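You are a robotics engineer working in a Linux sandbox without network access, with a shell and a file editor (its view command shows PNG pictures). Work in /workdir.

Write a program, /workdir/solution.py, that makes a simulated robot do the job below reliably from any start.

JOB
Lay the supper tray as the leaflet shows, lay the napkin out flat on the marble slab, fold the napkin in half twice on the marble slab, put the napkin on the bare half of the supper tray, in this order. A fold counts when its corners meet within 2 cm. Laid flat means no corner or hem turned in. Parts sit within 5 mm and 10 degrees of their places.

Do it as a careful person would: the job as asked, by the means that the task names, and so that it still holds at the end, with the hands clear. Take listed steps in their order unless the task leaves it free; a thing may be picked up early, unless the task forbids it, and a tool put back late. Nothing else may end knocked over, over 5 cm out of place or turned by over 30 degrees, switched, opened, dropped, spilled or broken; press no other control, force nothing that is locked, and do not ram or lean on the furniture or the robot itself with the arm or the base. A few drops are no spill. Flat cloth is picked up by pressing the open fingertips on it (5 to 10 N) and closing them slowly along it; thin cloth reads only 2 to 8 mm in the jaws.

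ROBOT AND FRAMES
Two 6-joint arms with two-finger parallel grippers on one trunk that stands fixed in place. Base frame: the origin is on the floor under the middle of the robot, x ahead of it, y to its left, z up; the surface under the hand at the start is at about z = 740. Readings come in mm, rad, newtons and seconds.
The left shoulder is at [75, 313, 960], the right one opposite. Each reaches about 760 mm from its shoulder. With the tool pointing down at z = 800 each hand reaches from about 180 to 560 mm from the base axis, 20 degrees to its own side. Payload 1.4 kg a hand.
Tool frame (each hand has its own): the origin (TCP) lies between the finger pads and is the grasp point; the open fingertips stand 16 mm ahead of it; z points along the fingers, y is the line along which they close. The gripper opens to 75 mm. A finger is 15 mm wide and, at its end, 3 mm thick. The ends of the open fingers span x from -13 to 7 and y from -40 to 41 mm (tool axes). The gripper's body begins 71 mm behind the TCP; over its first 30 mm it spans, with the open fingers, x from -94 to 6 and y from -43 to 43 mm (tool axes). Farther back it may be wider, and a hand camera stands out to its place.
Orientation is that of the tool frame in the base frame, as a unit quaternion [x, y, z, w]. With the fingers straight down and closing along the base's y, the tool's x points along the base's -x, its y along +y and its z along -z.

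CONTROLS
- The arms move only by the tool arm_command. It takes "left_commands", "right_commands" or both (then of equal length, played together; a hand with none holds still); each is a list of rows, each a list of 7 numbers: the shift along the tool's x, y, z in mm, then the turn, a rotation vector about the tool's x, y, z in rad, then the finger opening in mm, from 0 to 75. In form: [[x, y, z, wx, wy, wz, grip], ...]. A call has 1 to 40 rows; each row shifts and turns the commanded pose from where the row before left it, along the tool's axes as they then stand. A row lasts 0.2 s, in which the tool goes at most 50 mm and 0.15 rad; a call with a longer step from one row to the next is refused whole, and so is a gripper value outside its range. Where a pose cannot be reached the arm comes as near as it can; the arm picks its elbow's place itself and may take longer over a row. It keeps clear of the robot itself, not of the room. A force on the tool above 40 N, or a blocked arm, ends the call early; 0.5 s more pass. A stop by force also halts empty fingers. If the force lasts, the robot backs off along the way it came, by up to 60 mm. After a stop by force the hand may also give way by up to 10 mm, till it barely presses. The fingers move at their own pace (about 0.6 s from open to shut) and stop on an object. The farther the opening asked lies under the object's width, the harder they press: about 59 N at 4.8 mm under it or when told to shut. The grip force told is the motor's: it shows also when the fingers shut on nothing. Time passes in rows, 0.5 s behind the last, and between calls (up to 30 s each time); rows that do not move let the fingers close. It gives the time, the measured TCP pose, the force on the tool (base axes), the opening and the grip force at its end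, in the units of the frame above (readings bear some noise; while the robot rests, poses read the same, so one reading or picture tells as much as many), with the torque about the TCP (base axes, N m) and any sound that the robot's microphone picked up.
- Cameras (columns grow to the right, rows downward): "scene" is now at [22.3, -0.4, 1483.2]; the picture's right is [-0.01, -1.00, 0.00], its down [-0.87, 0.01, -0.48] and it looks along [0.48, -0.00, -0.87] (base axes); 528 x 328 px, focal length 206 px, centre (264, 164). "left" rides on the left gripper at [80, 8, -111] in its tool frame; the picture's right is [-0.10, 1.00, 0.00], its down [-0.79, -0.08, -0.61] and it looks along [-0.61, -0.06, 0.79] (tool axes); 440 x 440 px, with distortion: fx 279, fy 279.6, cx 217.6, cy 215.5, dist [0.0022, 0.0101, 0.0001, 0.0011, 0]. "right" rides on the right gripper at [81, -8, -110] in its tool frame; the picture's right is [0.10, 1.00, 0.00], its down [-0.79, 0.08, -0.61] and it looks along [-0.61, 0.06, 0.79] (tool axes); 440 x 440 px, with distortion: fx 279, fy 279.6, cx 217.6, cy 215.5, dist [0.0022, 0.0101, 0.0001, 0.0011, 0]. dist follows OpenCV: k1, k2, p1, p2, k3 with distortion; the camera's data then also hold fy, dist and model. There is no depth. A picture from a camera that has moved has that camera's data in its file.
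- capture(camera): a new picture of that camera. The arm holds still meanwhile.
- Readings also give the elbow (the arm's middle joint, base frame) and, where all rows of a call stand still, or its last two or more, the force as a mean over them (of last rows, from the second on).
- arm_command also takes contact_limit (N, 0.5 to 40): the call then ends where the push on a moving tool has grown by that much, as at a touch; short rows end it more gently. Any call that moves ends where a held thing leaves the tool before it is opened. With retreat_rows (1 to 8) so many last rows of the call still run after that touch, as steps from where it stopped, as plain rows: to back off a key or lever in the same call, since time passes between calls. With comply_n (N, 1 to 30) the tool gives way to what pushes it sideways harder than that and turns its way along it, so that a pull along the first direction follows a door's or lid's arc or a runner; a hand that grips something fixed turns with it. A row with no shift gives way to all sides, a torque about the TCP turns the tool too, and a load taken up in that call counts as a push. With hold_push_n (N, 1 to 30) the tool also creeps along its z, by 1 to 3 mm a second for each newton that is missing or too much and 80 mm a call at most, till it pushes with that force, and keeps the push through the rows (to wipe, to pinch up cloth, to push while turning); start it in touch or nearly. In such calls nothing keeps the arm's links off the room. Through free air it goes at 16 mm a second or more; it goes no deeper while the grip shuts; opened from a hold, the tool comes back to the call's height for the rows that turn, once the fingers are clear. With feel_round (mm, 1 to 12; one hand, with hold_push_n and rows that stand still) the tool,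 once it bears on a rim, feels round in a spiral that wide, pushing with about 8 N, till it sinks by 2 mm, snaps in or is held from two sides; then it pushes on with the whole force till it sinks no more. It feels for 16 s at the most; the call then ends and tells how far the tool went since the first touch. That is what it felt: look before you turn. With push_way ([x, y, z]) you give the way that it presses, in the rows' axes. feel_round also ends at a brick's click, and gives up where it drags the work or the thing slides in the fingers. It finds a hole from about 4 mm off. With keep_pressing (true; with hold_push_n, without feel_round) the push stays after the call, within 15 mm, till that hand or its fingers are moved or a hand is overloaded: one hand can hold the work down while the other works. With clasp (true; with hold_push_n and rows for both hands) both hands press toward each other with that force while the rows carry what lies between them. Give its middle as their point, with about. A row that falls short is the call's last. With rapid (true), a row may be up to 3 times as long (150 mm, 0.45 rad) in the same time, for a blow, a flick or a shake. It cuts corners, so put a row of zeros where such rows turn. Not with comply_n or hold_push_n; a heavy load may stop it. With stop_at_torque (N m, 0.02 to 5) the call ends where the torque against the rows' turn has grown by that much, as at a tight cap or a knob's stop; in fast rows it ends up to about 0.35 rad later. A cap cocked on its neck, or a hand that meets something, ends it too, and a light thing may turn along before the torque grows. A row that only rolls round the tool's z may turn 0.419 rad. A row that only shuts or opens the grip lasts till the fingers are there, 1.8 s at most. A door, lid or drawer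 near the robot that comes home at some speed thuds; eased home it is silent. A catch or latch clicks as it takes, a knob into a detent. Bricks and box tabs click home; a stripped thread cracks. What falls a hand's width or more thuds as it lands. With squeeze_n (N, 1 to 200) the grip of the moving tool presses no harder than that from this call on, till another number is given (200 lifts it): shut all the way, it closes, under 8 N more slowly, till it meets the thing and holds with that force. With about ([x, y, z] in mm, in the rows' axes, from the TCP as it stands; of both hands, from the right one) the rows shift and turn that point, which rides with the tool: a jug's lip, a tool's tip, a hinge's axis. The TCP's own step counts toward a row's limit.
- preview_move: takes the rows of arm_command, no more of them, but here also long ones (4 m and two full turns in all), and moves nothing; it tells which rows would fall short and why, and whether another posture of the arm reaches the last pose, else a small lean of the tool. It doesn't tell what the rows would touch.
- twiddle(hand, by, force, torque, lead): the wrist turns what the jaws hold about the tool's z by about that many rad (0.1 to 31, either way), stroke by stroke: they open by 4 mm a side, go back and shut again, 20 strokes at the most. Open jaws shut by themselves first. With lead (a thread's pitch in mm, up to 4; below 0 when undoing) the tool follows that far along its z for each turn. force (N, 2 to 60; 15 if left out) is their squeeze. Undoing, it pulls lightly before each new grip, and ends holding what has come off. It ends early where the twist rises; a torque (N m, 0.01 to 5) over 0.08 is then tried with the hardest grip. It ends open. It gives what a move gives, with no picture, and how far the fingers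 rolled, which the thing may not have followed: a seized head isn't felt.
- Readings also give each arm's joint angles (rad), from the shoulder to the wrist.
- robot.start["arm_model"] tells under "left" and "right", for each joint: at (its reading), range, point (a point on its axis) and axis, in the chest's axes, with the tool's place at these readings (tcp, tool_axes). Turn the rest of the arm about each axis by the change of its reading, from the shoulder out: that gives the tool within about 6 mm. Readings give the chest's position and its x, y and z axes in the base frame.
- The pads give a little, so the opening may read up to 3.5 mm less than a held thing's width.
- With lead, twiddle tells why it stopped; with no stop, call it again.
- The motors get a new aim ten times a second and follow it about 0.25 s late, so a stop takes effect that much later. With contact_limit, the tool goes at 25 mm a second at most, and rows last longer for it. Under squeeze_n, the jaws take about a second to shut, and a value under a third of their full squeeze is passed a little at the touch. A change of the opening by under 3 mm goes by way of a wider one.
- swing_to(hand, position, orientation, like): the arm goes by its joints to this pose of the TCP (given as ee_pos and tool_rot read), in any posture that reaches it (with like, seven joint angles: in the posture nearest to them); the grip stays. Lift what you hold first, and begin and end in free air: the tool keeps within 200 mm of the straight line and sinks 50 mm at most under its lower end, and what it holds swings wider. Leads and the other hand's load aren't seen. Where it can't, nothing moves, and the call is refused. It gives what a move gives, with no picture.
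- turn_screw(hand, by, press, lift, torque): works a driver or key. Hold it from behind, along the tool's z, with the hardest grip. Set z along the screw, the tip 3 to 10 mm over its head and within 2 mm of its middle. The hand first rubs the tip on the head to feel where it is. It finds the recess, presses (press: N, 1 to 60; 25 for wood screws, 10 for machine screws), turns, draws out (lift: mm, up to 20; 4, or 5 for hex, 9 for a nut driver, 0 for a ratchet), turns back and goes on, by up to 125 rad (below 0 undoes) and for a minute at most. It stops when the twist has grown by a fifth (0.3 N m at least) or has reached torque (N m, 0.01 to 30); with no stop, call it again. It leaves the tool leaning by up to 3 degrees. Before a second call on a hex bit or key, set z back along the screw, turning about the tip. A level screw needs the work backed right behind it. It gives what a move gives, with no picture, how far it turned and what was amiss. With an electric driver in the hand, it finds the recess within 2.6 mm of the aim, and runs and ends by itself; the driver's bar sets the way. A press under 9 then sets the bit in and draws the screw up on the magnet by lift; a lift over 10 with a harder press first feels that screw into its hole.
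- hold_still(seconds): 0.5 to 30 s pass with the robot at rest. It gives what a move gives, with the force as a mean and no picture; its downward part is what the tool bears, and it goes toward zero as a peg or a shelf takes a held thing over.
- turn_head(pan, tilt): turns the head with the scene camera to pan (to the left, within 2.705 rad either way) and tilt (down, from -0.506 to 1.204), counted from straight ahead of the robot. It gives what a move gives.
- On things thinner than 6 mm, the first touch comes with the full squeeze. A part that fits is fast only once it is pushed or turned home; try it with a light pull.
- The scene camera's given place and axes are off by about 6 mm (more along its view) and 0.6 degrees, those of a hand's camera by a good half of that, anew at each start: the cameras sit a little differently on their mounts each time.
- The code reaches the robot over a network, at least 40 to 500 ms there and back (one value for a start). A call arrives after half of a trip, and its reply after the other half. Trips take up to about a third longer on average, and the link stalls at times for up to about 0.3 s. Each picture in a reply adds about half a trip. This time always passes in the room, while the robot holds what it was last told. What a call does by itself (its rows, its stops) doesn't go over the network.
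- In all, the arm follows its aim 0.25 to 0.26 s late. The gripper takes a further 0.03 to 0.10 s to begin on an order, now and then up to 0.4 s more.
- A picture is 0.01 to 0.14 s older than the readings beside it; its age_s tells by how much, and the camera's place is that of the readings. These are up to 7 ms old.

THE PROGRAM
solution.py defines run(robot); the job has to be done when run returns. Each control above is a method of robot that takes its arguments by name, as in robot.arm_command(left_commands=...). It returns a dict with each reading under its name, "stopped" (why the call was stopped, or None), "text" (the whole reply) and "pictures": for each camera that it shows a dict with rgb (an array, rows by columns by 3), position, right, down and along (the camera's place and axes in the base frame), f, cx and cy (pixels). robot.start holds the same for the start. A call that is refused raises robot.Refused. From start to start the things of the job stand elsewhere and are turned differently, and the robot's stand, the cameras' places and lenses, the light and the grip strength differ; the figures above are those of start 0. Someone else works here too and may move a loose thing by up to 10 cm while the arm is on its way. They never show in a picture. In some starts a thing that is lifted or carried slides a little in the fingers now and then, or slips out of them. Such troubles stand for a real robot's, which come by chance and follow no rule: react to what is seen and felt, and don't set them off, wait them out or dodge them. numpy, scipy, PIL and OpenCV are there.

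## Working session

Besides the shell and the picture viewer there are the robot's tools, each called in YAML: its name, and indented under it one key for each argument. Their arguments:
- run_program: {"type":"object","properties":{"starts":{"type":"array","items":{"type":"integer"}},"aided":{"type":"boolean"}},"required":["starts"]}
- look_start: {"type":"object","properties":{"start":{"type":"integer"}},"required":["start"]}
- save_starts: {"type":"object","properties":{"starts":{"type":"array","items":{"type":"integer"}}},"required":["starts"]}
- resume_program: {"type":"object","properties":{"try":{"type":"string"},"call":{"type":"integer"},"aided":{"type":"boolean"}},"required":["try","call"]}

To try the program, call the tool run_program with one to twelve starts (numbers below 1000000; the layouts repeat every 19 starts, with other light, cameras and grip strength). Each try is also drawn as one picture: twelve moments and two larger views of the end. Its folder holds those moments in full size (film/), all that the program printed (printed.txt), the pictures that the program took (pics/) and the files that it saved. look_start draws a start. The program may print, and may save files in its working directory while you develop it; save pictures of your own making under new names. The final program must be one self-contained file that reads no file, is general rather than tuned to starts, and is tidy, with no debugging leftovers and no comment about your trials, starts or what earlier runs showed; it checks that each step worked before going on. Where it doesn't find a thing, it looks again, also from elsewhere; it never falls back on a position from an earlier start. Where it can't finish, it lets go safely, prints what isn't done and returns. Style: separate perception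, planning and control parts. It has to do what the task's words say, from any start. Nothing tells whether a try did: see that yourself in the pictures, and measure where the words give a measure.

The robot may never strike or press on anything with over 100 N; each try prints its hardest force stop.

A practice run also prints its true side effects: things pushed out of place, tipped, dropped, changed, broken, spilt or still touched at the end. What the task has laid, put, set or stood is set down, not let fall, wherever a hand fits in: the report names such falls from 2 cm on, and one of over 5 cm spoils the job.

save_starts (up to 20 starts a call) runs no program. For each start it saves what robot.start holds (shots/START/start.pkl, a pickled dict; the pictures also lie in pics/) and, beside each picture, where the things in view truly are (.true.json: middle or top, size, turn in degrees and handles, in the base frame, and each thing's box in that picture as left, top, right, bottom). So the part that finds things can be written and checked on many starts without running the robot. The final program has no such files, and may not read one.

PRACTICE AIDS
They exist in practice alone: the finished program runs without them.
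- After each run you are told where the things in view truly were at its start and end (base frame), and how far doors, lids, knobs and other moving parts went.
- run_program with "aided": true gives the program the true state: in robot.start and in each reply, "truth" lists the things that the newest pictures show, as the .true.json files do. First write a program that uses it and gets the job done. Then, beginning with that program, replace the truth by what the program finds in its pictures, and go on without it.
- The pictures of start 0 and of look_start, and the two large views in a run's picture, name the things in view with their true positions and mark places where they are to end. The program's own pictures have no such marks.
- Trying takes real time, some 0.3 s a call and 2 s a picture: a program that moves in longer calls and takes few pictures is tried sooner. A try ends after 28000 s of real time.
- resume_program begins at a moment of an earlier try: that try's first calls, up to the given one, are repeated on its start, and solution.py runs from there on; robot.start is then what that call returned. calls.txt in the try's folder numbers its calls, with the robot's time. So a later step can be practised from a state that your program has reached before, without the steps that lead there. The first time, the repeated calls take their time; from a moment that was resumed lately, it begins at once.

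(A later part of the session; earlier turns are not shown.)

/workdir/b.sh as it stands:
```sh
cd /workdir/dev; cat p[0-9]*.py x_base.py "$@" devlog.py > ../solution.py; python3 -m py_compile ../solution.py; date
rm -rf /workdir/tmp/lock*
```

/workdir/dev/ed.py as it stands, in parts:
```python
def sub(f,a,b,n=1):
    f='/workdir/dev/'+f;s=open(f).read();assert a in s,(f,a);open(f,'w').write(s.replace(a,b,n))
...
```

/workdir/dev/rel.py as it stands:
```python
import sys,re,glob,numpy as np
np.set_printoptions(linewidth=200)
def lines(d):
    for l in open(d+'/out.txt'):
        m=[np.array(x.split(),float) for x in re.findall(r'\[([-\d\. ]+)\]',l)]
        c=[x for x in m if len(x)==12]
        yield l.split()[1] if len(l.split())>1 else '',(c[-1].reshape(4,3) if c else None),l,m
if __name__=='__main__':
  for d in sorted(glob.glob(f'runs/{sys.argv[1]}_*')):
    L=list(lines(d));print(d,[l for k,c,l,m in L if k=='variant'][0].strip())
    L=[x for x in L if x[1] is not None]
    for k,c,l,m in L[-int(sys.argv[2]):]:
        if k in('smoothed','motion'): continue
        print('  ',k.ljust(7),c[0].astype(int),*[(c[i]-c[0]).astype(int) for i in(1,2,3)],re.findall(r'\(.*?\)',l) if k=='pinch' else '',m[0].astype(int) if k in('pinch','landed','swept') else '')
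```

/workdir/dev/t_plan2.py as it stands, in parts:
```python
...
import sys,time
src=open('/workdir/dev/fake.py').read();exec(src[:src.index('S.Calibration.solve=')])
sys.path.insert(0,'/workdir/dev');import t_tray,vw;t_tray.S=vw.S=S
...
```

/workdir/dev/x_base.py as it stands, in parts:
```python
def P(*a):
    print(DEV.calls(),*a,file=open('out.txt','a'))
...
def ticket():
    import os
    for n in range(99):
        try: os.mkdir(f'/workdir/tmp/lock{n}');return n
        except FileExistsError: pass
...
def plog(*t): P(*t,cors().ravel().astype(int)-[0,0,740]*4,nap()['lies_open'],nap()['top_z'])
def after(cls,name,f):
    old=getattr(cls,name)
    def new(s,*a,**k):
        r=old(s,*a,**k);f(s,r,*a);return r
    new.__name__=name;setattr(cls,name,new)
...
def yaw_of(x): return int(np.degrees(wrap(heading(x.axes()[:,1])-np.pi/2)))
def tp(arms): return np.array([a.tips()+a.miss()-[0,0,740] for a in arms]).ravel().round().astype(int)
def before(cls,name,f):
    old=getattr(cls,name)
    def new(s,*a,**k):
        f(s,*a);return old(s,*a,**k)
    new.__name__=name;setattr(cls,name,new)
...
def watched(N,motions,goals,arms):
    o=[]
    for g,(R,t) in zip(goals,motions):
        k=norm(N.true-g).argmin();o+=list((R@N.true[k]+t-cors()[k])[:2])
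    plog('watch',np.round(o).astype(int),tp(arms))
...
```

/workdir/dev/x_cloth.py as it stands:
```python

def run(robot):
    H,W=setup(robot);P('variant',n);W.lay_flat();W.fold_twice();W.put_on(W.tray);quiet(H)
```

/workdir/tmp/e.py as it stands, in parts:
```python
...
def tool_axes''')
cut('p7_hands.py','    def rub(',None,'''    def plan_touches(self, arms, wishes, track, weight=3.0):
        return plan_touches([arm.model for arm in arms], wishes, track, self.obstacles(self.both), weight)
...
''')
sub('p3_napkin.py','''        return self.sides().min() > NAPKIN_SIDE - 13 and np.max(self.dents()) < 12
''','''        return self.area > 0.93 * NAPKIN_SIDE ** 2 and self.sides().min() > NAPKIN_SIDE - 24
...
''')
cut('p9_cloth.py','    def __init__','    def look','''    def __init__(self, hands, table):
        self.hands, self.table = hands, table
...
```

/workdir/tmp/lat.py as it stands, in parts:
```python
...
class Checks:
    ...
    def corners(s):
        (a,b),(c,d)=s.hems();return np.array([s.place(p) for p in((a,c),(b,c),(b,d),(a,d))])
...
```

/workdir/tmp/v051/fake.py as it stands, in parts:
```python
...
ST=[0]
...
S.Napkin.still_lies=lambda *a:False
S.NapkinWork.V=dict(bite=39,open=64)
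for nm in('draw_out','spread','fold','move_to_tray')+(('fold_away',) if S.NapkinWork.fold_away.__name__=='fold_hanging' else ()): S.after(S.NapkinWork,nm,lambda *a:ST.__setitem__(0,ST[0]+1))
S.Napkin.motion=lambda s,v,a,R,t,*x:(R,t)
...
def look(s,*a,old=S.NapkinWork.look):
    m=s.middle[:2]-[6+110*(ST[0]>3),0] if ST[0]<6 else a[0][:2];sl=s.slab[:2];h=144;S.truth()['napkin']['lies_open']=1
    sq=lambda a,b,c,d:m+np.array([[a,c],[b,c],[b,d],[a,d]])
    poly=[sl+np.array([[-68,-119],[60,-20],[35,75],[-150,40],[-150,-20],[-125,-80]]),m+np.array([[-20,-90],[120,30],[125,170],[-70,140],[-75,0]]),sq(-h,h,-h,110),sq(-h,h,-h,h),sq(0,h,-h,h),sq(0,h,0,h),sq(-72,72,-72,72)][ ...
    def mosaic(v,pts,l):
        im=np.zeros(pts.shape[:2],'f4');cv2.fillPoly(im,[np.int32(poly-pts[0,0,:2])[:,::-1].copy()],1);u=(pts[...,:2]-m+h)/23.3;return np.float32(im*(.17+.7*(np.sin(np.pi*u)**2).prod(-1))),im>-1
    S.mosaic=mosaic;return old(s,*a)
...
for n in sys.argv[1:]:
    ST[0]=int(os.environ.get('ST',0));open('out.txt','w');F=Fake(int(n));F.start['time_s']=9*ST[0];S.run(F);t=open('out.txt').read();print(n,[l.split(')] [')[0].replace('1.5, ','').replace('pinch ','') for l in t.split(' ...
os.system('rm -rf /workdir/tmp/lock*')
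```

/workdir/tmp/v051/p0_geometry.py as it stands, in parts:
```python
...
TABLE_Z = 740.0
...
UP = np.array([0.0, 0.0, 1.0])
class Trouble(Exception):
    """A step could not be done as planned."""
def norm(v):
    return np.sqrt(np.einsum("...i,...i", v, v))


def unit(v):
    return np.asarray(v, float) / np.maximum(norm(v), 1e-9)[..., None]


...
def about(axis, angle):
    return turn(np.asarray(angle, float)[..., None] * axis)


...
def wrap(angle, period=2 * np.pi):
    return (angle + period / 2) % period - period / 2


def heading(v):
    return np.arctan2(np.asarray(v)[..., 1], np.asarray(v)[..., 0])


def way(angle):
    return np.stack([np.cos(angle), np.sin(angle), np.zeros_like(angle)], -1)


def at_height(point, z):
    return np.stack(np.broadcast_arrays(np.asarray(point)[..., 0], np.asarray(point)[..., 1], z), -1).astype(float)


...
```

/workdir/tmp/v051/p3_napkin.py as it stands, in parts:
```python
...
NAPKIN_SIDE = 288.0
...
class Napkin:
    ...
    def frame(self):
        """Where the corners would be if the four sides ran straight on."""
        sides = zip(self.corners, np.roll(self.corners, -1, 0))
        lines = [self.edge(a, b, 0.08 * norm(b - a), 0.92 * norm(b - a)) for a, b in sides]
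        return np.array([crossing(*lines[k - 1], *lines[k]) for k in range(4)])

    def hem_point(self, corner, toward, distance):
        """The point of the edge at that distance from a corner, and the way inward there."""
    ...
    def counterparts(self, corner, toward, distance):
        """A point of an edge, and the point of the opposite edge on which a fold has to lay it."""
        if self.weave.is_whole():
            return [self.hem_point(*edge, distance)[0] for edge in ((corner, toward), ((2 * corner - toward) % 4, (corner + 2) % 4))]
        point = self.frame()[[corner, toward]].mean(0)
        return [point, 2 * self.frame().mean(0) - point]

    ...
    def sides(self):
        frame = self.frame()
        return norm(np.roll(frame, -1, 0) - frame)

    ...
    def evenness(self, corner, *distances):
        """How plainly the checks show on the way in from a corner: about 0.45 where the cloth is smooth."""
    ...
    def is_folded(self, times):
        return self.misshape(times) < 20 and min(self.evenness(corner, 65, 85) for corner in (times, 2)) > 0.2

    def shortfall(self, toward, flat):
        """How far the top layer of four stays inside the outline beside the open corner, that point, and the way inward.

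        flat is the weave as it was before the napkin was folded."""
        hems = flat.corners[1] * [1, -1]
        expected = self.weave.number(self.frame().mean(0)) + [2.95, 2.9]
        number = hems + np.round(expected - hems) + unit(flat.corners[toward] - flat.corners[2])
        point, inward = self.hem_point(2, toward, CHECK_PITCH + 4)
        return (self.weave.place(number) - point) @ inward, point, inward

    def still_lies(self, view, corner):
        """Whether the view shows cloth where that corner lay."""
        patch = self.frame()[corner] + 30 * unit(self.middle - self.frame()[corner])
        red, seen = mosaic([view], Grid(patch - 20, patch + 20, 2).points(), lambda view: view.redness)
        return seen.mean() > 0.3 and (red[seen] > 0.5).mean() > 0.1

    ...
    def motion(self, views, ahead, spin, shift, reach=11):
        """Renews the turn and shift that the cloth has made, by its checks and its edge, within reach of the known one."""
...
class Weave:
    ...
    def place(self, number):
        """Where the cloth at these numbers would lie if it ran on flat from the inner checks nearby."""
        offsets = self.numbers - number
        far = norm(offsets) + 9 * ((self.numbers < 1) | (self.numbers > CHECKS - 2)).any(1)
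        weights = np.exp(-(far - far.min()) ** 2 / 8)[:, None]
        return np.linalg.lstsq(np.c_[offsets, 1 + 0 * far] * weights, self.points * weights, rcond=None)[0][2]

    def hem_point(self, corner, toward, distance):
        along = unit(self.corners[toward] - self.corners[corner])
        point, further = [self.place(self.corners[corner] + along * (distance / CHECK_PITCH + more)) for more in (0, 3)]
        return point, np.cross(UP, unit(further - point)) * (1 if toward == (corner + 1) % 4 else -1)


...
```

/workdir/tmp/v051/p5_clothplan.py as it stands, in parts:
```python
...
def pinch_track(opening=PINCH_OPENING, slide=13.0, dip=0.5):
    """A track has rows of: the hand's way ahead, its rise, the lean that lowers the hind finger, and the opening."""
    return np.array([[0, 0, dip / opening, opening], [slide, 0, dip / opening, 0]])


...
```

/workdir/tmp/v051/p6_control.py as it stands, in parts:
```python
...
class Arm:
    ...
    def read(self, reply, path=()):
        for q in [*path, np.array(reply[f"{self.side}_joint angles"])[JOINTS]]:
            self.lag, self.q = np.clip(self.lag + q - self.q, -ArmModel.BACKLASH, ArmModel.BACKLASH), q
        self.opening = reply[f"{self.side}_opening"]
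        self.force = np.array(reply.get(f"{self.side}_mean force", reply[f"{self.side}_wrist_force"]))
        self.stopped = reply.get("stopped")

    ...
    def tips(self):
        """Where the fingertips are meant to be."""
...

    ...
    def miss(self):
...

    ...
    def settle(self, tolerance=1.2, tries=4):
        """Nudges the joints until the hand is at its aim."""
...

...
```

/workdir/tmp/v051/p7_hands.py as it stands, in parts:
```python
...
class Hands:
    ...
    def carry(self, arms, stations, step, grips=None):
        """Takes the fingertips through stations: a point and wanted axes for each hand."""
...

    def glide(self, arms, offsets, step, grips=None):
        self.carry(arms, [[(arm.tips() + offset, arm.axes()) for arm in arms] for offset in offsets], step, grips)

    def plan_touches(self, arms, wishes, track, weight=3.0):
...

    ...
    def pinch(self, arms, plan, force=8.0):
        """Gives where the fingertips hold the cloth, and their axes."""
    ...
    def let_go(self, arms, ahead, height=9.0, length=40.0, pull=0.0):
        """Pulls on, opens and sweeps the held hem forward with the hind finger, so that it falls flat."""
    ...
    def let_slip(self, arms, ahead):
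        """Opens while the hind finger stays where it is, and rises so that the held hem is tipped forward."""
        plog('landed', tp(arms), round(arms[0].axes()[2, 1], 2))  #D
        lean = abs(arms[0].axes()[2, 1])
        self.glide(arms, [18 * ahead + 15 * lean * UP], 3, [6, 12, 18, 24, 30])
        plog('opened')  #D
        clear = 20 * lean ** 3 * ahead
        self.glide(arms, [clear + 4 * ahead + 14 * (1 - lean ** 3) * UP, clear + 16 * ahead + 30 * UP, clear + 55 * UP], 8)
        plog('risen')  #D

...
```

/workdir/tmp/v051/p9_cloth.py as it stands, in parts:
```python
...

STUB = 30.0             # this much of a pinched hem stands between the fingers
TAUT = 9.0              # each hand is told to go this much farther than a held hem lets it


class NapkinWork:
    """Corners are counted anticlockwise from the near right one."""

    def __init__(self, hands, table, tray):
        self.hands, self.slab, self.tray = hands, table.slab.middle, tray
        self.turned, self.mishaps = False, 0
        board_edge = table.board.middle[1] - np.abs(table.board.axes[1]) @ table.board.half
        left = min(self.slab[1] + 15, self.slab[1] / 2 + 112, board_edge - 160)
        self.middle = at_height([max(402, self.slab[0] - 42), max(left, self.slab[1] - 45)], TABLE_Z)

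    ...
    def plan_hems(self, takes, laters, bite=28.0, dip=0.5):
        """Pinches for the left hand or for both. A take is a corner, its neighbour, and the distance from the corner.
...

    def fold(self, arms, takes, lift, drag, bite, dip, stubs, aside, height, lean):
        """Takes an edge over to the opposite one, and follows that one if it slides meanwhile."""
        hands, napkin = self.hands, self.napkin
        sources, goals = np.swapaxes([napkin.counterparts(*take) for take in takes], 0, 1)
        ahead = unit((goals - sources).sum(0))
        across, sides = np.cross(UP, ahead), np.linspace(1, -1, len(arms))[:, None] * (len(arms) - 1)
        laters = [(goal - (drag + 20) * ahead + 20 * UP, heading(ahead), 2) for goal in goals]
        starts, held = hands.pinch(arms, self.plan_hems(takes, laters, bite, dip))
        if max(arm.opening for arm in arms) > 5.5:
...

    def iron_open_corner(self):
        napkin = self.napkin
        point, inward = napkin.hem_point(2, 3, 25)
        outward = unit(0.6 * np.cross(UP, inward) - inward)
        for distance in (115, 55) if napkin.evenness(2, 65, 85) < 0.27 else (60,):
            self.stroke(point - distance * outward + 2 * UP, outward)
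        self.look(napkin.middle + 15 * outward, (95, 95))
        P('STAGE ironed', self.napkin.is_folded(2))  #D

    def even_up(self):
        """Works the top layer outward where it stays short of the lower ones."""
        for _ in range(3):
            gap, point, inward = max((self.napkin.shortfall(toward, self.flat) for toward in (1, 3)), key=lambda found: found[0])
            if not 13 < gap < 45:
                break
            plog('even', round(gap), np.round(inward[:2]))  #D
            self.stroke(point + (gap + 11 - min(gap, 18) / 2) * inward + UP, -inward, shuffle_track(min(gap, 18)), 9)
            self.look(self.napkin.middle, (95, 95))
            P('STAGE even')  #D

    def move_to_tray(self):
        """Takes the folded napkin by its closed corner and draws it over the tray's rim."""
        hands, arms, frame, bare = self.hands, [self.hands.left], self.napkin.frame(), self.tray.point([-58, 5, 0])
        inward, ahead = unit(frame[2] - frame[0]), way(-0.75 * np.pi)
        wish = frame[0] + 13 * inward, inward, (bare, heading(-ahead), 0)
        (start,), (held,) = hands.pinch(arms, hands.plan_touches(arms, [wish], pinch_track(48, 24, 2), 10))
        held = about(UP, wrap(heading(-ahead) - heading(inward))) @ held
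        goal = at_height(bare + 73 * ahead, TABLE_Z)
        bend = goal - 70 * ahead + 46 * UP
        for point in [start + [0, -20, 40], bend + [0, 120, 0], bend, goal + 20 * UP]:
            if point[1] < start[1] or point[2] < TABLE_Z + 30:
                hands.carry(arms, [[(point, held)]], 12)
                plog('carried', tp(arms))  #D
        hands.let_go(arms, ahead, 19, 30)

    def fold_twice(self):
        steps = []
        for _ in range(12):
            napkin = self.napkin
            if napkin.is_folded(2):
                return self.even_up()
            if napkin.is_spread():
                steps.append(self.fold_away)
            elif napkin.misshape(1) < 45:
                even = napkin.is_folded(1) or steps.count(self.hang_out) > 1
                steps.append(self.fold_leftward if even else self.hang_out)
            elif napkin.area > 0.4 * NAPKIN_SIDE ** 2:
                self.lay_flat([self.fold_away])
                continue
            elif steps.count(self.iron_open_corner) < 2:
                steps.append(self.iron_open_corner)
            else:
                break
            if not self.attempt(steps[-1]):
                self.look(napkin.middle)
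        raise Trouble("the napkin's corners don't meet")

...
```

```bash
cd /workdir && python3 dev/t_g.py 049 050 051 | grep ' L '; cat dev/p6_control.py | grep -v '^$' | sed -n 1,175p
```

```text
049 403 L   17  93   0 z 15| -12  24| 249 150 125|  -2  10  25|  -3   8  26| -20 -72 -52  21 132
050 436 L   18  92  -5 z 16|  -9  13| 249 161 126|  -1   8  18|   1   6  20| -21 -56 -35  33 133
051 437 L   19 -85  -4 z 12| -26  14| 249 167 123|   1  13  15|   1  14  14| -15  -5  10  26 144
050 418 L   17  92  -4 z 15| -12  14| 256 164 124|  -5  12  14|  -5  13  15| -23 -12  11  20 143
049 402 L   18  92   0 z 13| -18  18| 261 168 124|   0  15  14|   1  12  15| -22  -7  15  15 144
049 412 L   16  94   0 z 13| -21  17| 251 163 126|  -3  12  16|  -4  12  16| -14   3  17  22 144
049 409 L   16  92  -5 z 13| -20  16| 258 174 124|   1   9  14|   2   8  14| -22  -4  18  21 138
049 416 L   16  93   0 z 12| -18  17| 257 163 126|  -2  12  15|  -2  12  16| -19  -1  18  27 146
050 423 L   18  87   0 z 15| -24  27| 251 163 126|  -5  21  16|  -5  21  18| -17   1  18  15 146
050 434 L   18  82  -4 z 16| -14  17| 253 162 125|  -1  17  13|   0  17  14| -18   0  18  22 140
049 413 L   17  97   0 z 16| -12  10| 258 168 126|   0   9  14|   1   8  16| -22  -1  21  22 141
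050 421 L   16  95   0 z 17|  -9  18| 264 167 123|   0  12  17|  -1  11  18| -22  -1  21  26 139
050 432 L   14  91   0 z 16|  -9  10| 261 171 125|   2   9  15|   4   6  15| -25  -4  21  17 142
049 401 L   16  96   0 z 13| -16   7| 259 167 124|   3   9  14|   4   6  15| -27  -5  22  26 142
049 406 L   17  94   0 z 14| -16  16| 256 169 125|  -1  15  15|  -1  13  15| -19   3  22  21 141
049 410 L   19  87   0 z  2| -22  17| 260 153 124|   0  10   0|   0   9   1| -26  -4  22  15 147
051 444 L   14  84   0 z 16|  -6  17| 258 157 126|   2  13  14|   2  13  14| -19   4  23  21 142
050 419 L   17  90   0 z 13| -19  19| 252 156 127|   0  12  19|   0  12  19| -29  -2  27  17 142
049 408 L   17 102   0 z 11| -27  14| 242 154 123|  -4  13  19|  -4  12  20| -19   9  28  19 141
050 433 L   20  91   0 z 15|  -4  18| 259 169 125|   1  15  15|   1  14  16| -18  12  30  29 137
051 439 L   17  94   0 z 14| -14   6| 261 167 126|   3   2  16|   2  -1  17| -18  16  34  18 142
049 407 L   19 -89   0 z 15| -16  15| 256 150 124|   2  12  10|   0  12  10| -34   6  40  36 132
051 446 L   18  84   0 z 23| -25  13| 228 137 127|  -4   8  33|  -5   7  32| -26  20  46  17 142
050 424 L   17  86  -4 z 16| -10   7| 255 153 125|   3   5  13|   2   1  15| -44   4  48  15 147
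051 448 L   19  91  -5 z 16| -13  22| 254 153 124|  -1  10  21|   0  11  23| -43  11  54  18 143
# ======================================================================================
# Control: one arm
# ======================================================================================
class Arm:
    """Moves one arm along paths of motor angles, making up for the joints' friction."""
    STIFFNESS = np.array([80.0, 80, 80, 12, 10, 10])    # N m per rad
    def __init__(self, robot, side):
        self.robot, self.side, self.model = robot, side, ArmModel(robot.start, side)
        self.wear = np.ones(6)      # this arm's friction as a share of the usual one
        self.q, self.lag, self.sense = self.model.kin.at, np.zeros(6), np.zeros(6)
        self.commanded, self.grip, self.load, self.weight = None, 75.0, None, 0.0
        self.read(robot.start)
        self.aim = self.q
    def read(self, reply, path=()):
        for q in [*path, np.array(reply[f"{self.side}_joint angles"])[JOINTS]]:
            self.lag, self.q = np.clip(self.lag + q - self.q, -ArmModel.BACKLASH, ArmModel.BACKLASH), q
        self.opening = reply[f"{self.side}_opening"]
        self.force = np.array(reply.get(f"{self.side}_mean force", reply[f"{self.side}_wrist_force"]))
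        self.stopped = reply.get("stopped")
    def pose(self):
        return self.model.pose(self.q - self.lag)
    def tips(self):
        """Where the fingertips are meant to be."""
        place, axes = self.model.pose(self.aim)
        return place + axes @ TIPS
    def holds(self):
        return self.grip == 0 and self.opening > 0.95
    def miss(self):
        return self.pose()[0] - self.model.pose(self.aim)[0]
    def axes(self):
        return self.model.pose(self.aim)[1]
    def line(self, offset, step):
        place, axes = self.model.pose(self.aim)
        return straight_path(self.model, self.aim, [(place + offset, axes)], step)
    def trailing(self, q):
        """How far each joint trails its command by friction, and how far it sags; both grow with the reach."""
        place, axes, points, joint_axes = self.model.kin.chain(q)
        links = np.diff([*points[1:4], place + axes @ [-35, 0, -110]], axis=0)
        levers = np.r_[1, links @ way(self.model.kin.bearing(points[3])) / 300]
        friction = [0.45, levers @ [0.78, 1.06, 0.46, 0.77], levers @ [0.44, 0, 0.76, 0.4], 1.24, 1.17, 0.98]
        sag = np.radians([0, levers @ [0.3, 0.2, -0.16, -0.42], 0.2, 0, 0, 0])
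        sag += np.cross(joint_axes, (place - points) / 1000) @ (-self.weight * UP) / self.STIFFNESS
        return self.wear * np.radians(np.maximum(friction, 0.4)), sag
    def pressing(self, path, force):
        """Commands under which the fingertips slide along a path and press down with that force."""
        commands, moved = [], np.zeros(6)
        for before, q in zip([path[0], *path], path):
            place, axes, points, joint_axes = self.model.chain(q)
            bend = np.cross(joint_axes, (place + axes @ TIPS - points) / 1000) @ (-force * UP) / self.STIFFNESS
            friction, moved = self.trailing(q)[0], np.clip(moved + (q - before) / 0.006, -2, 2)
            sense = np.clip(np.clip(2 * bend / friction, -1, 1) * [0, 1, 1, 1, 1, 0] + moved, -1, 1)
            commands.append(q + bend + 0.75 * sense * friction)
        return commands
    def look(self):
        picture = self.robot.capture(camera=self.side)["pictures"][self.side]
        return View(picture, self.model, self.q - self.lag, self.opening)
    def sync(self):
        """Sets the commanded pose, which is unknown at the start and after a stop, to the measured one."""
        kin = self.model.kin
        self.aim = np.clip(self.q, kin.low, kin.high)
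        place, axes = self.commanded = kin.pose(self.aim)
        try:
            self.read(self.robot.swing_to(hand=self.side, position=place.tolist(),
                                          orientation=Rotation.from_matrix(axes).as_quat().tolist(),
                                          like=np.insert(self.aim, 2, 0.0).tolist()))
            return True
        except self.robot.Refused:
            return False
    def rows(self, commands, grips):
        rows = []
        for q, grip in zip(commands, grips):
            (start, start_axes), (end, end_axes) = self.commanded, self.model.kin.pose(q)
            spin = turn_vector(start_axes.T @ end_axes)
            count = int(max(np.linalg.norm(end - start) / 49, np.linalg.norm(spin) / 0.147)) + 1
            for step in range(count):
                shift = (start_axes @ turn(spin * step / count)).T @ (end - start) / count
                rows.append([*shift.tolist(), *(spin / count).tolist(), float(grip)])
            self.commanded = end, end_axes
        return rows
    def leading(self, path):
        """Commands for a path: each joint's command leads by its friction, and rests at the end."""
        commands, self.sense = [], np.zeros(6)
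        for before, q in zip([self.q - self.lag, *path], path):
            self.sense = np.clip(self.sense + (q - before) / 0.003, -1, 1)
            friction, sag = self.trailing(q)
            commands.append(q - sag + self.sense * (0.92 * friction + ArmModel.BACKLASH))
        return commands + [commands[-1], path[-1] - sag]
    def learn(self):
        """After a move through free air: what the joints fell short by tells of their friction."""
        short = self.sense * (self.aim - self.q + self.lag) / self.trailing(self.q)[0] - 0.08 * np.abs(self.sense)
        self.wear = np.clip(self.wear + 0.06 * np.clip(short, -0.3, 0.3), 0.6, 1.5)
    def send(self, commands, grips=None, **options):
        return drive({self: commands}, grips, lead=False, **options)
    def set_grip(self, openings):
        """Moves the fingers through these openings while the arm stands still."""
        self.grip = float(openings[-1])
        self.read(self.robot.arm_command(**{f"{self.side}_commands": [[0.0] * 6 + [float(o)] for o in openings]}))
        if self.stopped:
            self.commanded, self.aim = None, self.q
    def follow(self, path, grips=None, **options):
        return drive({self: path}, grips, **options)
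    def settle(self, tolerance=1.2, tries=4):
        """Nudges the joints until the hand is at its aim."""
        self.nudge(lambda q: self.aim if norm(self.miss()) > tolerance else None, tries)
    def steer(self, point, goal):
        """Nudges the wrist alone until a point, given in the tool's axes, is right above the goal."""
        def wanted(q):
            place, axes, points, joint_axes = self.model.chain(q)
            place = place + axes @ point
            turns = np.linalg.solve(np.cross(joint_axes, place - points)[3:5, :2].T, (goal - place)[:2])
            return q + np.r_[0, 0, 0, np.clip(turns, -0.04, 0.04), 0] if norm((goal - place)[:2]) > 0.7 else None
        self.nudge(wanted, 5)
        self.aim = self.q - self.lag
    def nudge(self, wanted, tries):
        """Gives the joints short pushes toward wanted(q), harder ones where they stick, until that is None."""
        lead, (friction, sag), aim = np.full(6, 0.85), self.trailing(self.aim), self.aim
        for _ in range(tries):
            before, goal = self.q, wanted(self.q - self.lag)
            if goal is None:
                break
            miss = goal - self.q + self.lag
            side = np.sign(miss) * (np.abs(miss) > [0.0012, 0.0012, 0.0015, 0.0015, 0.002, 0.008])
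            self.send([goal - sag + side * (lead * friction + ArmModel.BACKLASH)] * 2 + [goal - sag])
            self.aim, left = aim, (goal - self.q + self.lag) * side
            lead = np.clip(lead + np.where(np.abs(self.q - before) < 0.0012, 0.17 * np.abs(side), left / friction), 0.3, 2)
def drive(paths, grips=None, lead=True, **options):
    """Plays equally long paths on one arm or both; tells whether they ran to their end."""
    rows, known = {}, {}
    for arm, path in paths.items():
        known[arm] = arm.commanded is not None or arm.sync()
        commands = np.clip(arm.leading(path) if lead else path, arm.model.kin.low, arm.model.kin.high)
        openings = np.atleast_1d(arm.grip if grips is None else grips)
        rows[arm] = arm.rows(commands, np.pad(openings, (0, len(commands) - len(openings)), "edge"))
        arm.grip, arm.aim = float(openings[-1]), path[-1]
    length = max(map(len, rows.values()))
    for arm in rows:
        rows[arm] += [[0.0] * 6 + [arm.grip]] * (length - len(rows[arm]))
    done = True
    for first in range(0, length, 40):
        reply = arm.robot.arm_command(**{f"{a.side}_commands": rows[a][first:first + 40] for a in rows}, **options)
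        for arm, path in paths.items():
            arm.read(reply, path[:-1] if lead else ())
            if reply["stopped"] or "hand out of reach" in reply["text"]:
                arm.aim, known[arm], done = arm.q, False, False
        if not done:
            break
    for arm in paths:
        if not known[arm]:
            arm.commanded = None
    return done
```

```bash
cd /workdir/dev && cat ed.py && cat > /tmp/e1.py <<'E'
from ed import *
F='p9_cloth.py'
s=open(F).read()
a=s.index('    def fold(self, arms, takes');b=s.index('    def iron_open_corner')
s=s[:a]+'''    def take_edge(self, takes, later, bite, dip):
        """Pinches an edge that is to be laid on the opposite one, near the later place."""
        hands, arms = self.hands, self.hands.both[:len(takes)]
        sources, goals = np.swapaxes([self.napkin.counterparts(*take) for take in takes], 0, 1)
        ahead = unit((goals - sources).sum(0))
        laters = [(later + goal - goals.mean(0) + 20 * UP, heading(ahead), 2 * (len(arms) == 1)) for goal in goals]
        starts, held = hands.pinch(arms, self.plan_hems(takes, laters, bite, dip))
        if max(arm.opening for arm in arms) > 5.5:
            raise Trouble("the cloth is wedged between the fingertips")
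        return HeldEdge(hands, arms, self.napkin, sources, goals, starts, held)

    def fold_back(self):
        """The first fold: the napkin hangs by its near hem, its lower half is laid away from the robot, the upper one back."""
        spine, back, self.flat = at_height([505, *self.middle[1:]], TABLE_Z), way(np.pi), self.napkin.weave
        edge = self.take_edge([(3, 0, 14), (0, 3, 14)], spine + 130 * back, bite=29, dip=0.5)
        edge.leans, edge.stubs = self.V['leans'], self.V['stubs']
        edge.go(edge.starts.mean(0), edge.ahead, TAUT, (0, 25, 0), (0, 80, 0), (10, 170, 0.3), step=15)
        edge.turn_over(spine + NAPKIN_SIDE / 2 * back, back)
        edge.go(spine, back, TAUT, (195, 295, 0.8), step=15)
        plog('hung', tp(edge.arms), [yaw_of(a) for a in edge.arms])  #D
        edge.go(spine, back, TAUT, (190, 268, 0.8), (110, 242, 0.8), (26, 158, 0.9), (-8, 116, 1), step=15)
        plog('apex', tp(edge.arms), np.round([a.axes()[:, 2] * 100 for a in edge.arms]).ravel()[[0, 1, 3, 4]])  #D
        edge.measure_width()
        edge.go(*edge.landing(), 4, (-110, 108, 1), (-72, 92, 0.9), (-45, 68, 0.9))
        edge.watch(22)
        edge.go(*edge.landing(), 2, (-25, 44, 1))
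        edge.watch()
        hem, forward = edge.land(21)
        self.look(hem - 70 * forward, (95, 165))
        P('STAGE fold1')  #D

    def fold_leftward(self):
        """The second fold: the left hand takes both layers of the right edge to the left one."""
        napkin, arm = self.napkin, self.hands.left
        right, _, left, _ = napkin.sides()
        edge = self.take_edge([(1, 0, min(right, left + 8) - 61)], napkin.frame()[2:].mean(0) - [0, 29, 0], bite=39, dip=2)
        if arm.opening < 1.85 and self.mishaps < 2:
            raise Trouble("the fingers hold one layer only")
        edge.leans, edge.stubs = [1.1], [36.5]
        edge.go(edge.starts[0], edge.ahead, 0, (0, 25, 0), (30, 62, 0), (80, 85, 0))
        edge.motions = [(np.eye(3), -9 * edge.ahead)]
        if napkin.still_lies(edge.watch(11)[0], 1):
            edge.go(edge.starts[0], edge.ahead, 0, (30, 50, 0), (0, 11, 0))
            self.hands.let_go([arm], -edge.ahead, 10)
            raise Trouble("a layer of the napkin stayed behind")
        edge.go(*edge.landing(), 0, (-110, 107, 0.2), (-63, 89, 0.55), (-31, 49, 0.9))
        edge.watch()
        hem, forward = edge.land(25)
        self.look(hem - 70 * forward, (95, 95))
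        P('STAGE fold2')  #D
        self.iron_open_corner()

'''+s[b:]
s=s.replace('''STUB = 30.0             # this much of a pinched hem stands between the fingers
''','')
s=s.replace('''class NapkinWork:
''','''class HeldEdge:
    """An edge of the napkin in the fingers, on its way to its goals on the opposite edge.

    For each hand, leans tells how far its fingers are to point along the cloth, stubs how much cloth they hold,
    and motions how the cloth that it sees lying has turned and shifted since the napkin was looked at."""

    def __init__(self, hands, arms, napkin, sources, goals, starts, held):
        self.hands, self.arms, self.napkin, self.goals, self.starts = hands, arms, napkin, goals, starts
        self.ahead = unit((goals - sources).sum(0))
        self.across, self.sides = np.cross(UP, self.ahead), np.linspace(1, -1, len(arms))[:, None] * (len(arms) - 1)
        self.held, self.half = held, norm(starts[0] - starts[-1]) / 2
        self.aside = (starts + [arm.miss() for arm in arms] - sources).mean(0) @ self.across
        self.leans = self.stubs = np.zeros(len(arms))
        self.motions = [(np.eye(3), np.zeros(3))] * len(arms)

    def go(self, ends, forward, pull, *path, step=10):
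        """Follows rows of a way forward from the ends, a height and a share of the lean; two hands pull the hem taut."""
        leftward = np.cross(UP, forward) * np.sign(forward @ self.ahead)
        ends = ends + self.sides * (self.half + pull) * leftward
        held = [about(UP, wrap(heading(forward) - heading(axes[:, 1]), np.pi)) @ axes for axes in self.held]
        self.hands.carry(self.arms, [[(end + d * forward + z * UP, about(np.cross(UP, forward), share * lean) @ axes)
                                      for end, axes, lean in zip(ends, held, self.leans)] for d, z, share in path], step)

    def turn_over(self, place, forward):
        """Notes that the opposite edge comes to lie face down at that place."""
        spin = about(UP, heading(forward)) @ np.diag([1, -1, 1]) @ about(UP, -heading(self.ahead))
        self.motions = [(spin, place - spin @ (self.goals.mean(0) + self.aside * self.across))] * len(self.arms)

    def measure_width(self):
        first, second = [arm.tips() + arm.miss() for arm in self.arms]
        self.half = norm(first - second) / 2

    def watch(self, reach=0):
        """Finds the lying cloth anew: first with all pictures together within reach, then for each hand."""
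        views, forward = [arm.look() for arm in self.arms], self.landing()[1]
        if reach:
            self.motions = [self.napkin.motion(views, forward, *self.motions[0], reach)] * len(views)
        self.motions = [self.napkin.motion([view], forward, *motion) for view, motion in zip(views, self.motions)]
        watched(self.napkin, self.motions, self.goals, self.arms)  #D
        return views

    def landing(self):
        """For each hand, the point on the middle line beside which it has to end; and the way forward there."""
        ends = np.array([spin @ goal + shift for goal, (spin, shift) in zip(self.goals, self.motions)])
        spin = self.motions[0][0]
        leftward = unit(ends[0] - ends[-1] + spin @ self.across)
        forward = np.cross(leftward, UP) * np.linalg.det(spin)
        return ends.mean(0) + self.aside * leftward - np.outer(self.stubs, forward), forward

    def land(self, height):
        """Lays the edge down, and gives its middle and the way it came."""
        ends, forward = self.landing()
        self.go(ends, forward, 2, (-10, height + 10, 1), (-3, height, 1), (0, height, 1), step=5)
        for arm in self.arms:
            arm.settle(1.5, 3)
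        [arm.look() for arm in self.arms[1:]]  #D
        self.hands.let_slip(self.arms, forward)
        return ends[0] + self.stubs[0] * forward, forward


class NapkinWork:
''')
s=s.replace('''napkin.hem_point(2, 3, 25)
        outward = unit(0.6 * np.cross(UP, inward) - inward)
        for distance in (115, 55) if napkin.evenness(2, 65, 85)''','''napkin.hem_point(3, 2, 25)
        outward = unit(0.6 * np.cross(inward, UP) - inward)
        for distance in (115, 55) if napkin.evenness(3, 65, 85)''')
s=s.replace('for toward in (1, 3))','for toward in (0, 2))')
a=s.index('        inward, ahead = unit(frame[2] - frame[0])');b=s.index('        hands.let_go(arms, ahead, 19, 30)')
s=s[:a]+'''        inward, ahead = unit(frame[3] - frame[1]), way(-0.75 * np.pi)
        wish = frame[1] + 13 * inward, inward, (bare, heading(-ahead), 0)
        (start,), (held,) = hands.pinch(arms, hands.plan_touches(arms, [wish], pinch_track(48, 24, 2), 10))
        swing, goal = wrap(heading(-ahead) - heading(inward)), at_height(bare + 73 * ahead, TABLE_Z)
        hands.carry(arms, [[(start + 85 * (inward - about(UP, share * swing) @ inward) + share * np.array([-25, -55, 25]) + 18 * UP,
                             about(UP, share * swing) @ held)] for share in (0.25, 0.5, 0.75, 1)], 12)
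        plog('carried', tp(arms))  #D
        held, bend = about(UP, swing) @ held, goal - 70 * ahead + 46 * UP
        for point in [bend + [0, 120, 0], bend, goal + 20 * UP]:
            hands.carry(arms, [[(point, held)]], 12)
            plog('carried', tp(arms))  #D
'''+s[b:]
s=s.replace('self.fold_away','self.fold_back')
s=s.replace('''                even = napkin.is_folded(1) or steps.count(self.hang_out) > 1
                steps.append(self.fold_leftward if even else self.hang_out)
''','''                steps.append(self.fold_leftward)
''')
open(F,'w').write(s)
sub('p3_napkin.py','for corner in (times, 2)) > 0.2','for corner in (3 * times - 3, 3)) > 0.2')
sub('p3_napkin.py','''        hems = flat.corners[1] * [1, -1]
        expected = self.weave.number(self.frame().mean(0)) + [2.95, 2.9]
        number = hems + np.round(expected - hems) + unit(flat.corners[toward] - flat.corners[2])
        point, inward = self.hem_point(2, toward''','''        hems = -flat.corners[1]
        expected = self.weave.number(self.frame().mean(0)) + [-2.95, 2.9]
        number = hems + np.round(expected - hems) + unit(flat.corners[toward] - flat.corners[3])
        point, inward = self.hem_point(3, toward''')
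sub('p7_hands.py','''self.carry(arms, [[(arm.tips() + offset, arm.axes()) for arm in arms] for offset in offsets], step, grips)''','''tips, axes = np.array([arm.tips() for arm in arms]), [arm.axes() for arm in arms]
        self.carry(arms, [list(zip(tips + offset, axes)) for offset in offsets], step, grips)''')
sub('p7_hands.py','''lean = abs(arms[0].axes()[2, 1])''','''lean = np.abs([arm.axes()[2, 1:2] for arm in arms])''')
sub('p7_hands.py',"round(arms[0].axes()[2, 1], 2))","[np.round(a.axes()[:, 2][:2] * 100).astype(int).tolist() + [yaw_of(a)] for a in arms])")
E
python3 /tmp/e1.py 2>&1 || (cp /tmp/e1.py . && python3 e1.py; rm e1.py)
cat > x_full.py <<'E'

n=ticket()
NapkinWork.V=dict(leans=(0.45,0.95),stubs=((19,24),(13,16))[n%2])
def _no_redo(s,steps=()):
    if steps: raise Trouble('no redo')
before(NapkinWork,'lay_flat',_no_redo)
before(TrayWork,'lay_all',lambda s:P('variant',n))
E
python3 - <<'E'
s=open('/workdir/dev/fake.py').read()
import re
s=s.replace("S.NapkinWork.V=dict(bite=39,open=64)\n","S.after(S.HeldEdge,'land',lambda *a:ST.__setitem__(0,ST[0]+1))\n")
s=re.sub(r"for nm in\('draw_out'.*?\): S.after","for nm in('draw_out','spread','move_to_tray'): S.after",s)
s=s.replace("m=s.middle[:2]-[6+110*(ST[0]>3),0] if ST[0]<6","m=(s.middle[:2]-[6,0] if ST[0]<4 else np.array([361,s.middle[1]])) if ST[0]<6")
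s=s.replace("if ' pinch ' in l or 'TROUB' in l]","if ' pinch ' in l or 'TROUB' in l],[l.split('] [')[:2] for l in t.split('\\n') if 'apex' in l or 'hung' in l or ('landed' in l and '[[' in l)]")
open('/workdir/dev/fake.py','w').write(s)
E
cd /workdir; sh b.sh x_full.py x_cloth.py; ST=2 timeout 500 python3 dev/fake.py 8 2 3 9 7 2>&1 | tail -20 | cut -c1-900
```

```text
def sub(f,a,b,n=1):
    f='/workdir/dev/'+f;s=open(f).read();assert a in s,(f,a);open(f,'w').write(s.replace(a,b,n))
def cut(f,a,b,new):
    f='/workdir/dev/'+f;s=open(f).read();i=s.index(a);j=s.index(b,i) if b else len(s);open(f,'w').write(s[:i]+new+s[j:])
Traceback (most recent call last):
  File "/tmp/e1.py", line 1, in <module>
    from ed import *
ModuleNotFoundError: No module named 'ed'
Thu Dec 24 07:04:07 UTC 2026
                                   ~~~~^^^^^^^^^^^^^^^^^^^^^^^^^^^^^^^^^^^^^^^^
FileNotFoundError: [Errno 2] No such file or directory: '/workdir/runs/None/log.pkl'


CRASH FileNotFoundError(2, 'No such file or directory')
real time 0 cpu 1 MB 94
9 [] [] e 2466, in begin
    now=robot.start;Lg=pickle.load(open(f'/workdir/runs/{resume}/log.pkl','rb'));robot.start=Lg[0][2];H=Hands(robot)
                                   ~~~~^^^^^^^^^^^^^^^^^^^^^^^^^^^^^^^^^^^^^^^^
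FileNotFoundError: [Errno 2] No such file or directory: '/workdir/runs/None/log.pkl'


CRASH FileNotFoundError(2, 'No such file or directory')
real time 0 cpu 1 MB 94
7 [] [] e 2466, in begin
    now=robot.start;Lg=pickle.load(open(f'/workdir/runs/{resume}/log.pkl','rb'));robot.start=Lg[0][2];H=Hands(robot)
                                   ~~~~^^^^^^^^^^^^^^^^^^^^^^^^^^^^^^^^^^^^^^^^
FileNotFoundError: [Errno 2] No such file or directory: '/workdir/runs/None/log.pkl'
```

```bash
cd /workdir; sed -i "s/F.start\['time_s'\]=9\*ST\[0\];//" dev/fake.py; (timeout 500 python3 dev/fake.py 8 2 9 2>&1 | tail -20 | cut -c1-1100)
```

```text
CRASH IndexError('index 2 is out of bounds for axis 0 with size 2')
real time 14 cpu 28 MB 285
2 ['13 [(2.5, -39, 0', '28 [(2.5, 88, -4), (2.5, 98, 35', '60 [(2.5, 0, 15), (2.5, 52, 15', '88 [(2.5, 90, 0), (2.5, 90, 5'] [['90 hung [311 425 296 311 144 297', '89, 78'], ['91 apex [513 428 119 512 147 120', '45.  0. 82.  9.'], ['105 landed [382 428  22 387 144  24', '[45, 0, 89], [82, 9, 89]']] **k)
    ~^^^^^^
  File "/workdir/solution.py", line 2505, in <lambda>
    before(Hands,'glide',lambda s,arms,o,*a:plog('swept',tp(arms)) if o[0][2]==25 else 0)
                                                                      ~~~~^^^
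IndexError: index 2 is out of bounds for axis 0 with size 2


CRASH IndexError('index 2 is out of bounds for axis 0 with size 2')
real time 14 cpu 42 MB 291
9 ['13 [(2.5, -38, 0', '28 [(2.5, 88, 0), (2.5, 113, 40', '60 [(2.5, 0, 20), (2.5, 45, 20', '90 [(2.5, 90, 0), (2.5, 90, 5'] [['92 hung [311 392 296 311 111 298', '90, 90'], ['93 apex [514 394 119 512 115 120', '45.  0. 82.  9.'], ['107 landed [382 394  22 387 112  24', '[45, 0, 90], [82, 9, 90]']] **k)
    ~^^^^^^
  File "/workdir/solution.py", line 2505, in <lambda>
    before(Hands,'glide',lambda s,arms,o,*a:plog('swept',tp(arms)) if o[0][2]==25 else 0)
                                                                      ~~~~^^^
IndexError: index 2 is out of bounds for axis 0 with size 2
```

```bash
cd /workdir; sed -i "s/if o\[0\]\[2\]==25 else 0/if np.ravel(o[0])[2]==25 else 0/" dev/x_base.py; sh b.sh x_full.py x_cloth.py; (timeout 500 python3 dev/fake.py 8 2 2>&1 | tail -20 | cut -c1-1100); sed -n '/STAGE flat/,$p' tmp/out.txt | sed 's/\[ *[-0-9 ]*\] [0-9.]* [0-9.]*$//' | cut -c1-150; timeout 500 python3 dev/fake.py 9 7 0 1 2>&1 | tail -20 | cut -c1-700
```

```text
real time 24 cpu 24 MB 317
8 ['13 [(2.5, -39, 0', '28 [(2.5, 88, -14), (2.5, 120, 10', '60 [(2.5, -22, 20), (2.5, -22, -9', '88 [(2.5, -89, 0), (2.5, 89, 10', '118 [(2.5, 0, 0', '182 [(2.5, 44, 0'] [['90 hung [310 286 295 311   4 296', '-89, 89'], ['91 apex [514 284 119 513   7 119', '45. -0. 81. 17.'], ['105 landed [382 286  22 387   6  23', '[45, 0, -90], [81, 17, 89]'], ['126 landed [425 242  28', '[0, -87, 0]']] 

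real time 24 cpu 47 MB 317
2 ['13 [(2.5, -39, 0', '28 [(2.5, 88, -4), (2.5, 98, 35', '60 [(2.5, 0, 15), (2.5, 52, 15', '88 [(2.5, 90, 0), (2.5, 90, 5', '118 [(2.5, 0, 0', '162 [(2.5, 44, 0'] [['90 hung [311 425 296 311 144 297', '89, 78'], ['91 apex [513 428 119 512 147 120', '45.  0. 82.  9.'], ['105 landed [382 428  22 387 144  24', '[45, 0, 89], [82, 9, 89]'], ['126 landed [426 382  28', '[2, -71, -3]']] 

79 STAGE flat
88 pinch [(2.5, 90, 0), (2.5, 90, 5)] [275 420  13 273 157  15] 
90 hung [311 425 296 311 144 297] [89, 78] 
91 apex [513 428 119 512 147 120] [45.  0. 82.  9.] 
94 watch [198  -4 178  -4] [427 429  70 432 141  71] 
97 watch [198  -4 178  -4] [407 428  46 412 144  48] 
105 landed [382 428  22 387 144  24] [[45, 0, 89], [82, 9, 89]] 
106 opened 
107 risen 
112 LOOK 0.49 [142 286 142 286] 72  
112 STAGE fold1
118 pinch [(2.5, 0, 0)] [424 172  14] 
120 watch [ 0 -9] [423 252  87] 
122 watch [ 0 -9] [426 351  52] 
126 landed [426 382  28] [[2, -71, -3]] 
127 opened 
128 risen 
132 LOOK 0.24 [142 142 142 142] 36  
132 STAGE fold2
138 smoothed 
142 LOOK 0.24 [142 142 142 142] 36  
142 STAGE ironed True
142 even 19 [1. 0.] 
148 smoothed 
152 LOOK 0.24 [142 142 142 142] 36  
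152 STAGE even
156 LOOK 0.24 [142 142 142 142] 36  
162 pinch [(2.5, 44, 0)] [480 310  14] 
163 carried [335 258  45] 
164 carried [292 122  48] 
165 carried [292   2  49] 
166 carried [243 -48  23] 
166 landed [243 -48  23] [-45] [ 3. -1.  3.] 
172 swept [222 -69  23] 
177 LOOK 0.23 [141 139 140 141] 36  
177 STAGE tray [-1.5 -0.5 -8. ] [141.2 139.3 140.2 141.8]
real time 24 cpu 24 MB 310
9 ['13 [(2.5, -38, 0', '28 [(2.5, 88, 0), (2.5, 113, 40', '60 [(2.5, 0, 20), (2.5, 45, 20', '90 [(2.5, 90, 0), (2.5, 90, 5', '120 [(2.5, 0, 0', '154 [(2.5, 45, 0'] [['92 hung [311 392 296 311 111 298', '90, 90'], ['93 apex [514 394 119 512 115 120', '45.  0. 82.  9.'], ['107 landed [382 394  22 387 112  24', '[45, 0, 90], [82, 9, 90]'], ['128 landed [426 349  28', '[10, -86, -19]']] 

real time 25 cpu 48 MB 320
7 ['13 [(2.5, -38, 0', '28 [(2.5, 88, -4), (2.5, 105, 30', '60 [(2.5, -7, 10), (2.5, -37, -4', '88 [(2.5, 90, 0), (2.5, 90, 5', '118 [(2.5, 0, 0', '162 [(2.5, 45, 0'] [['90 hung [311 392 296 311 111 297', '90, 90'], ['91 apex [514 395 119 512 115 120', '45.  0. 82.  9.'], ['105 landed [382 394  22 387 111  24', '[45, 0, 90], [82, 9, 90]'], ['126 landed [426 349  28', '[10, -86, -19]']] 

real time 24 cpu 72 MB 320
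0 ['13 [(2.5, -38, 0', '28 [(2.5, 88, -9), (2.5, 120, 15', '60 [(2.5, 0, 10), (2.5, -44, -4', '90 [(2.5, 90, 0), (2.5, 90, 5', '120 [(2.5, 0, 0', '164 [(2.5, 45, 0'] [['92 hung [310 335 296 311  54 297', '90, 90'], ['93 apex [514 337 119 512  57 119', '45.  0. 82.  9.'], ['107 landed [382 337  22 387  55  23', '[45, 0, 90], [82, 9, 90]'], ['128 landed [426 292  28', '[0, -87, 0]']] 

real time 27 cpu 97 MB 321
1 ['13 [(2.5, -39, 0', '28 [(2.5, 88, -9), (2.5, 120, 15', '60 [(2.5, 0, 10), (2.5, -45, -4', '88 [(2.5, 90, 0), (2.5, 89, 5', '118 [(2.5, 0, 0', '162 [(2.5, 45, 0'] [['90 hung [310 335 295 311  54 297', '90, 89'], ['91 apex [514 337 118 512  58 119', '45. -0. 82.  9.'], ['105 landed [382 336  22 387  55  23', '[45, 0, 89], [82, 9, 89]'], ['126 landed [425 292  28', '[0, -87, 0]']] 

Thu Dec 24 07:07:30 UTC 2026
```

```bash
cd /workdir && sh b.sh x_full.py x_cloth.py
```

```text
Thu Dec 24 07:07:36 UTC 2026
```

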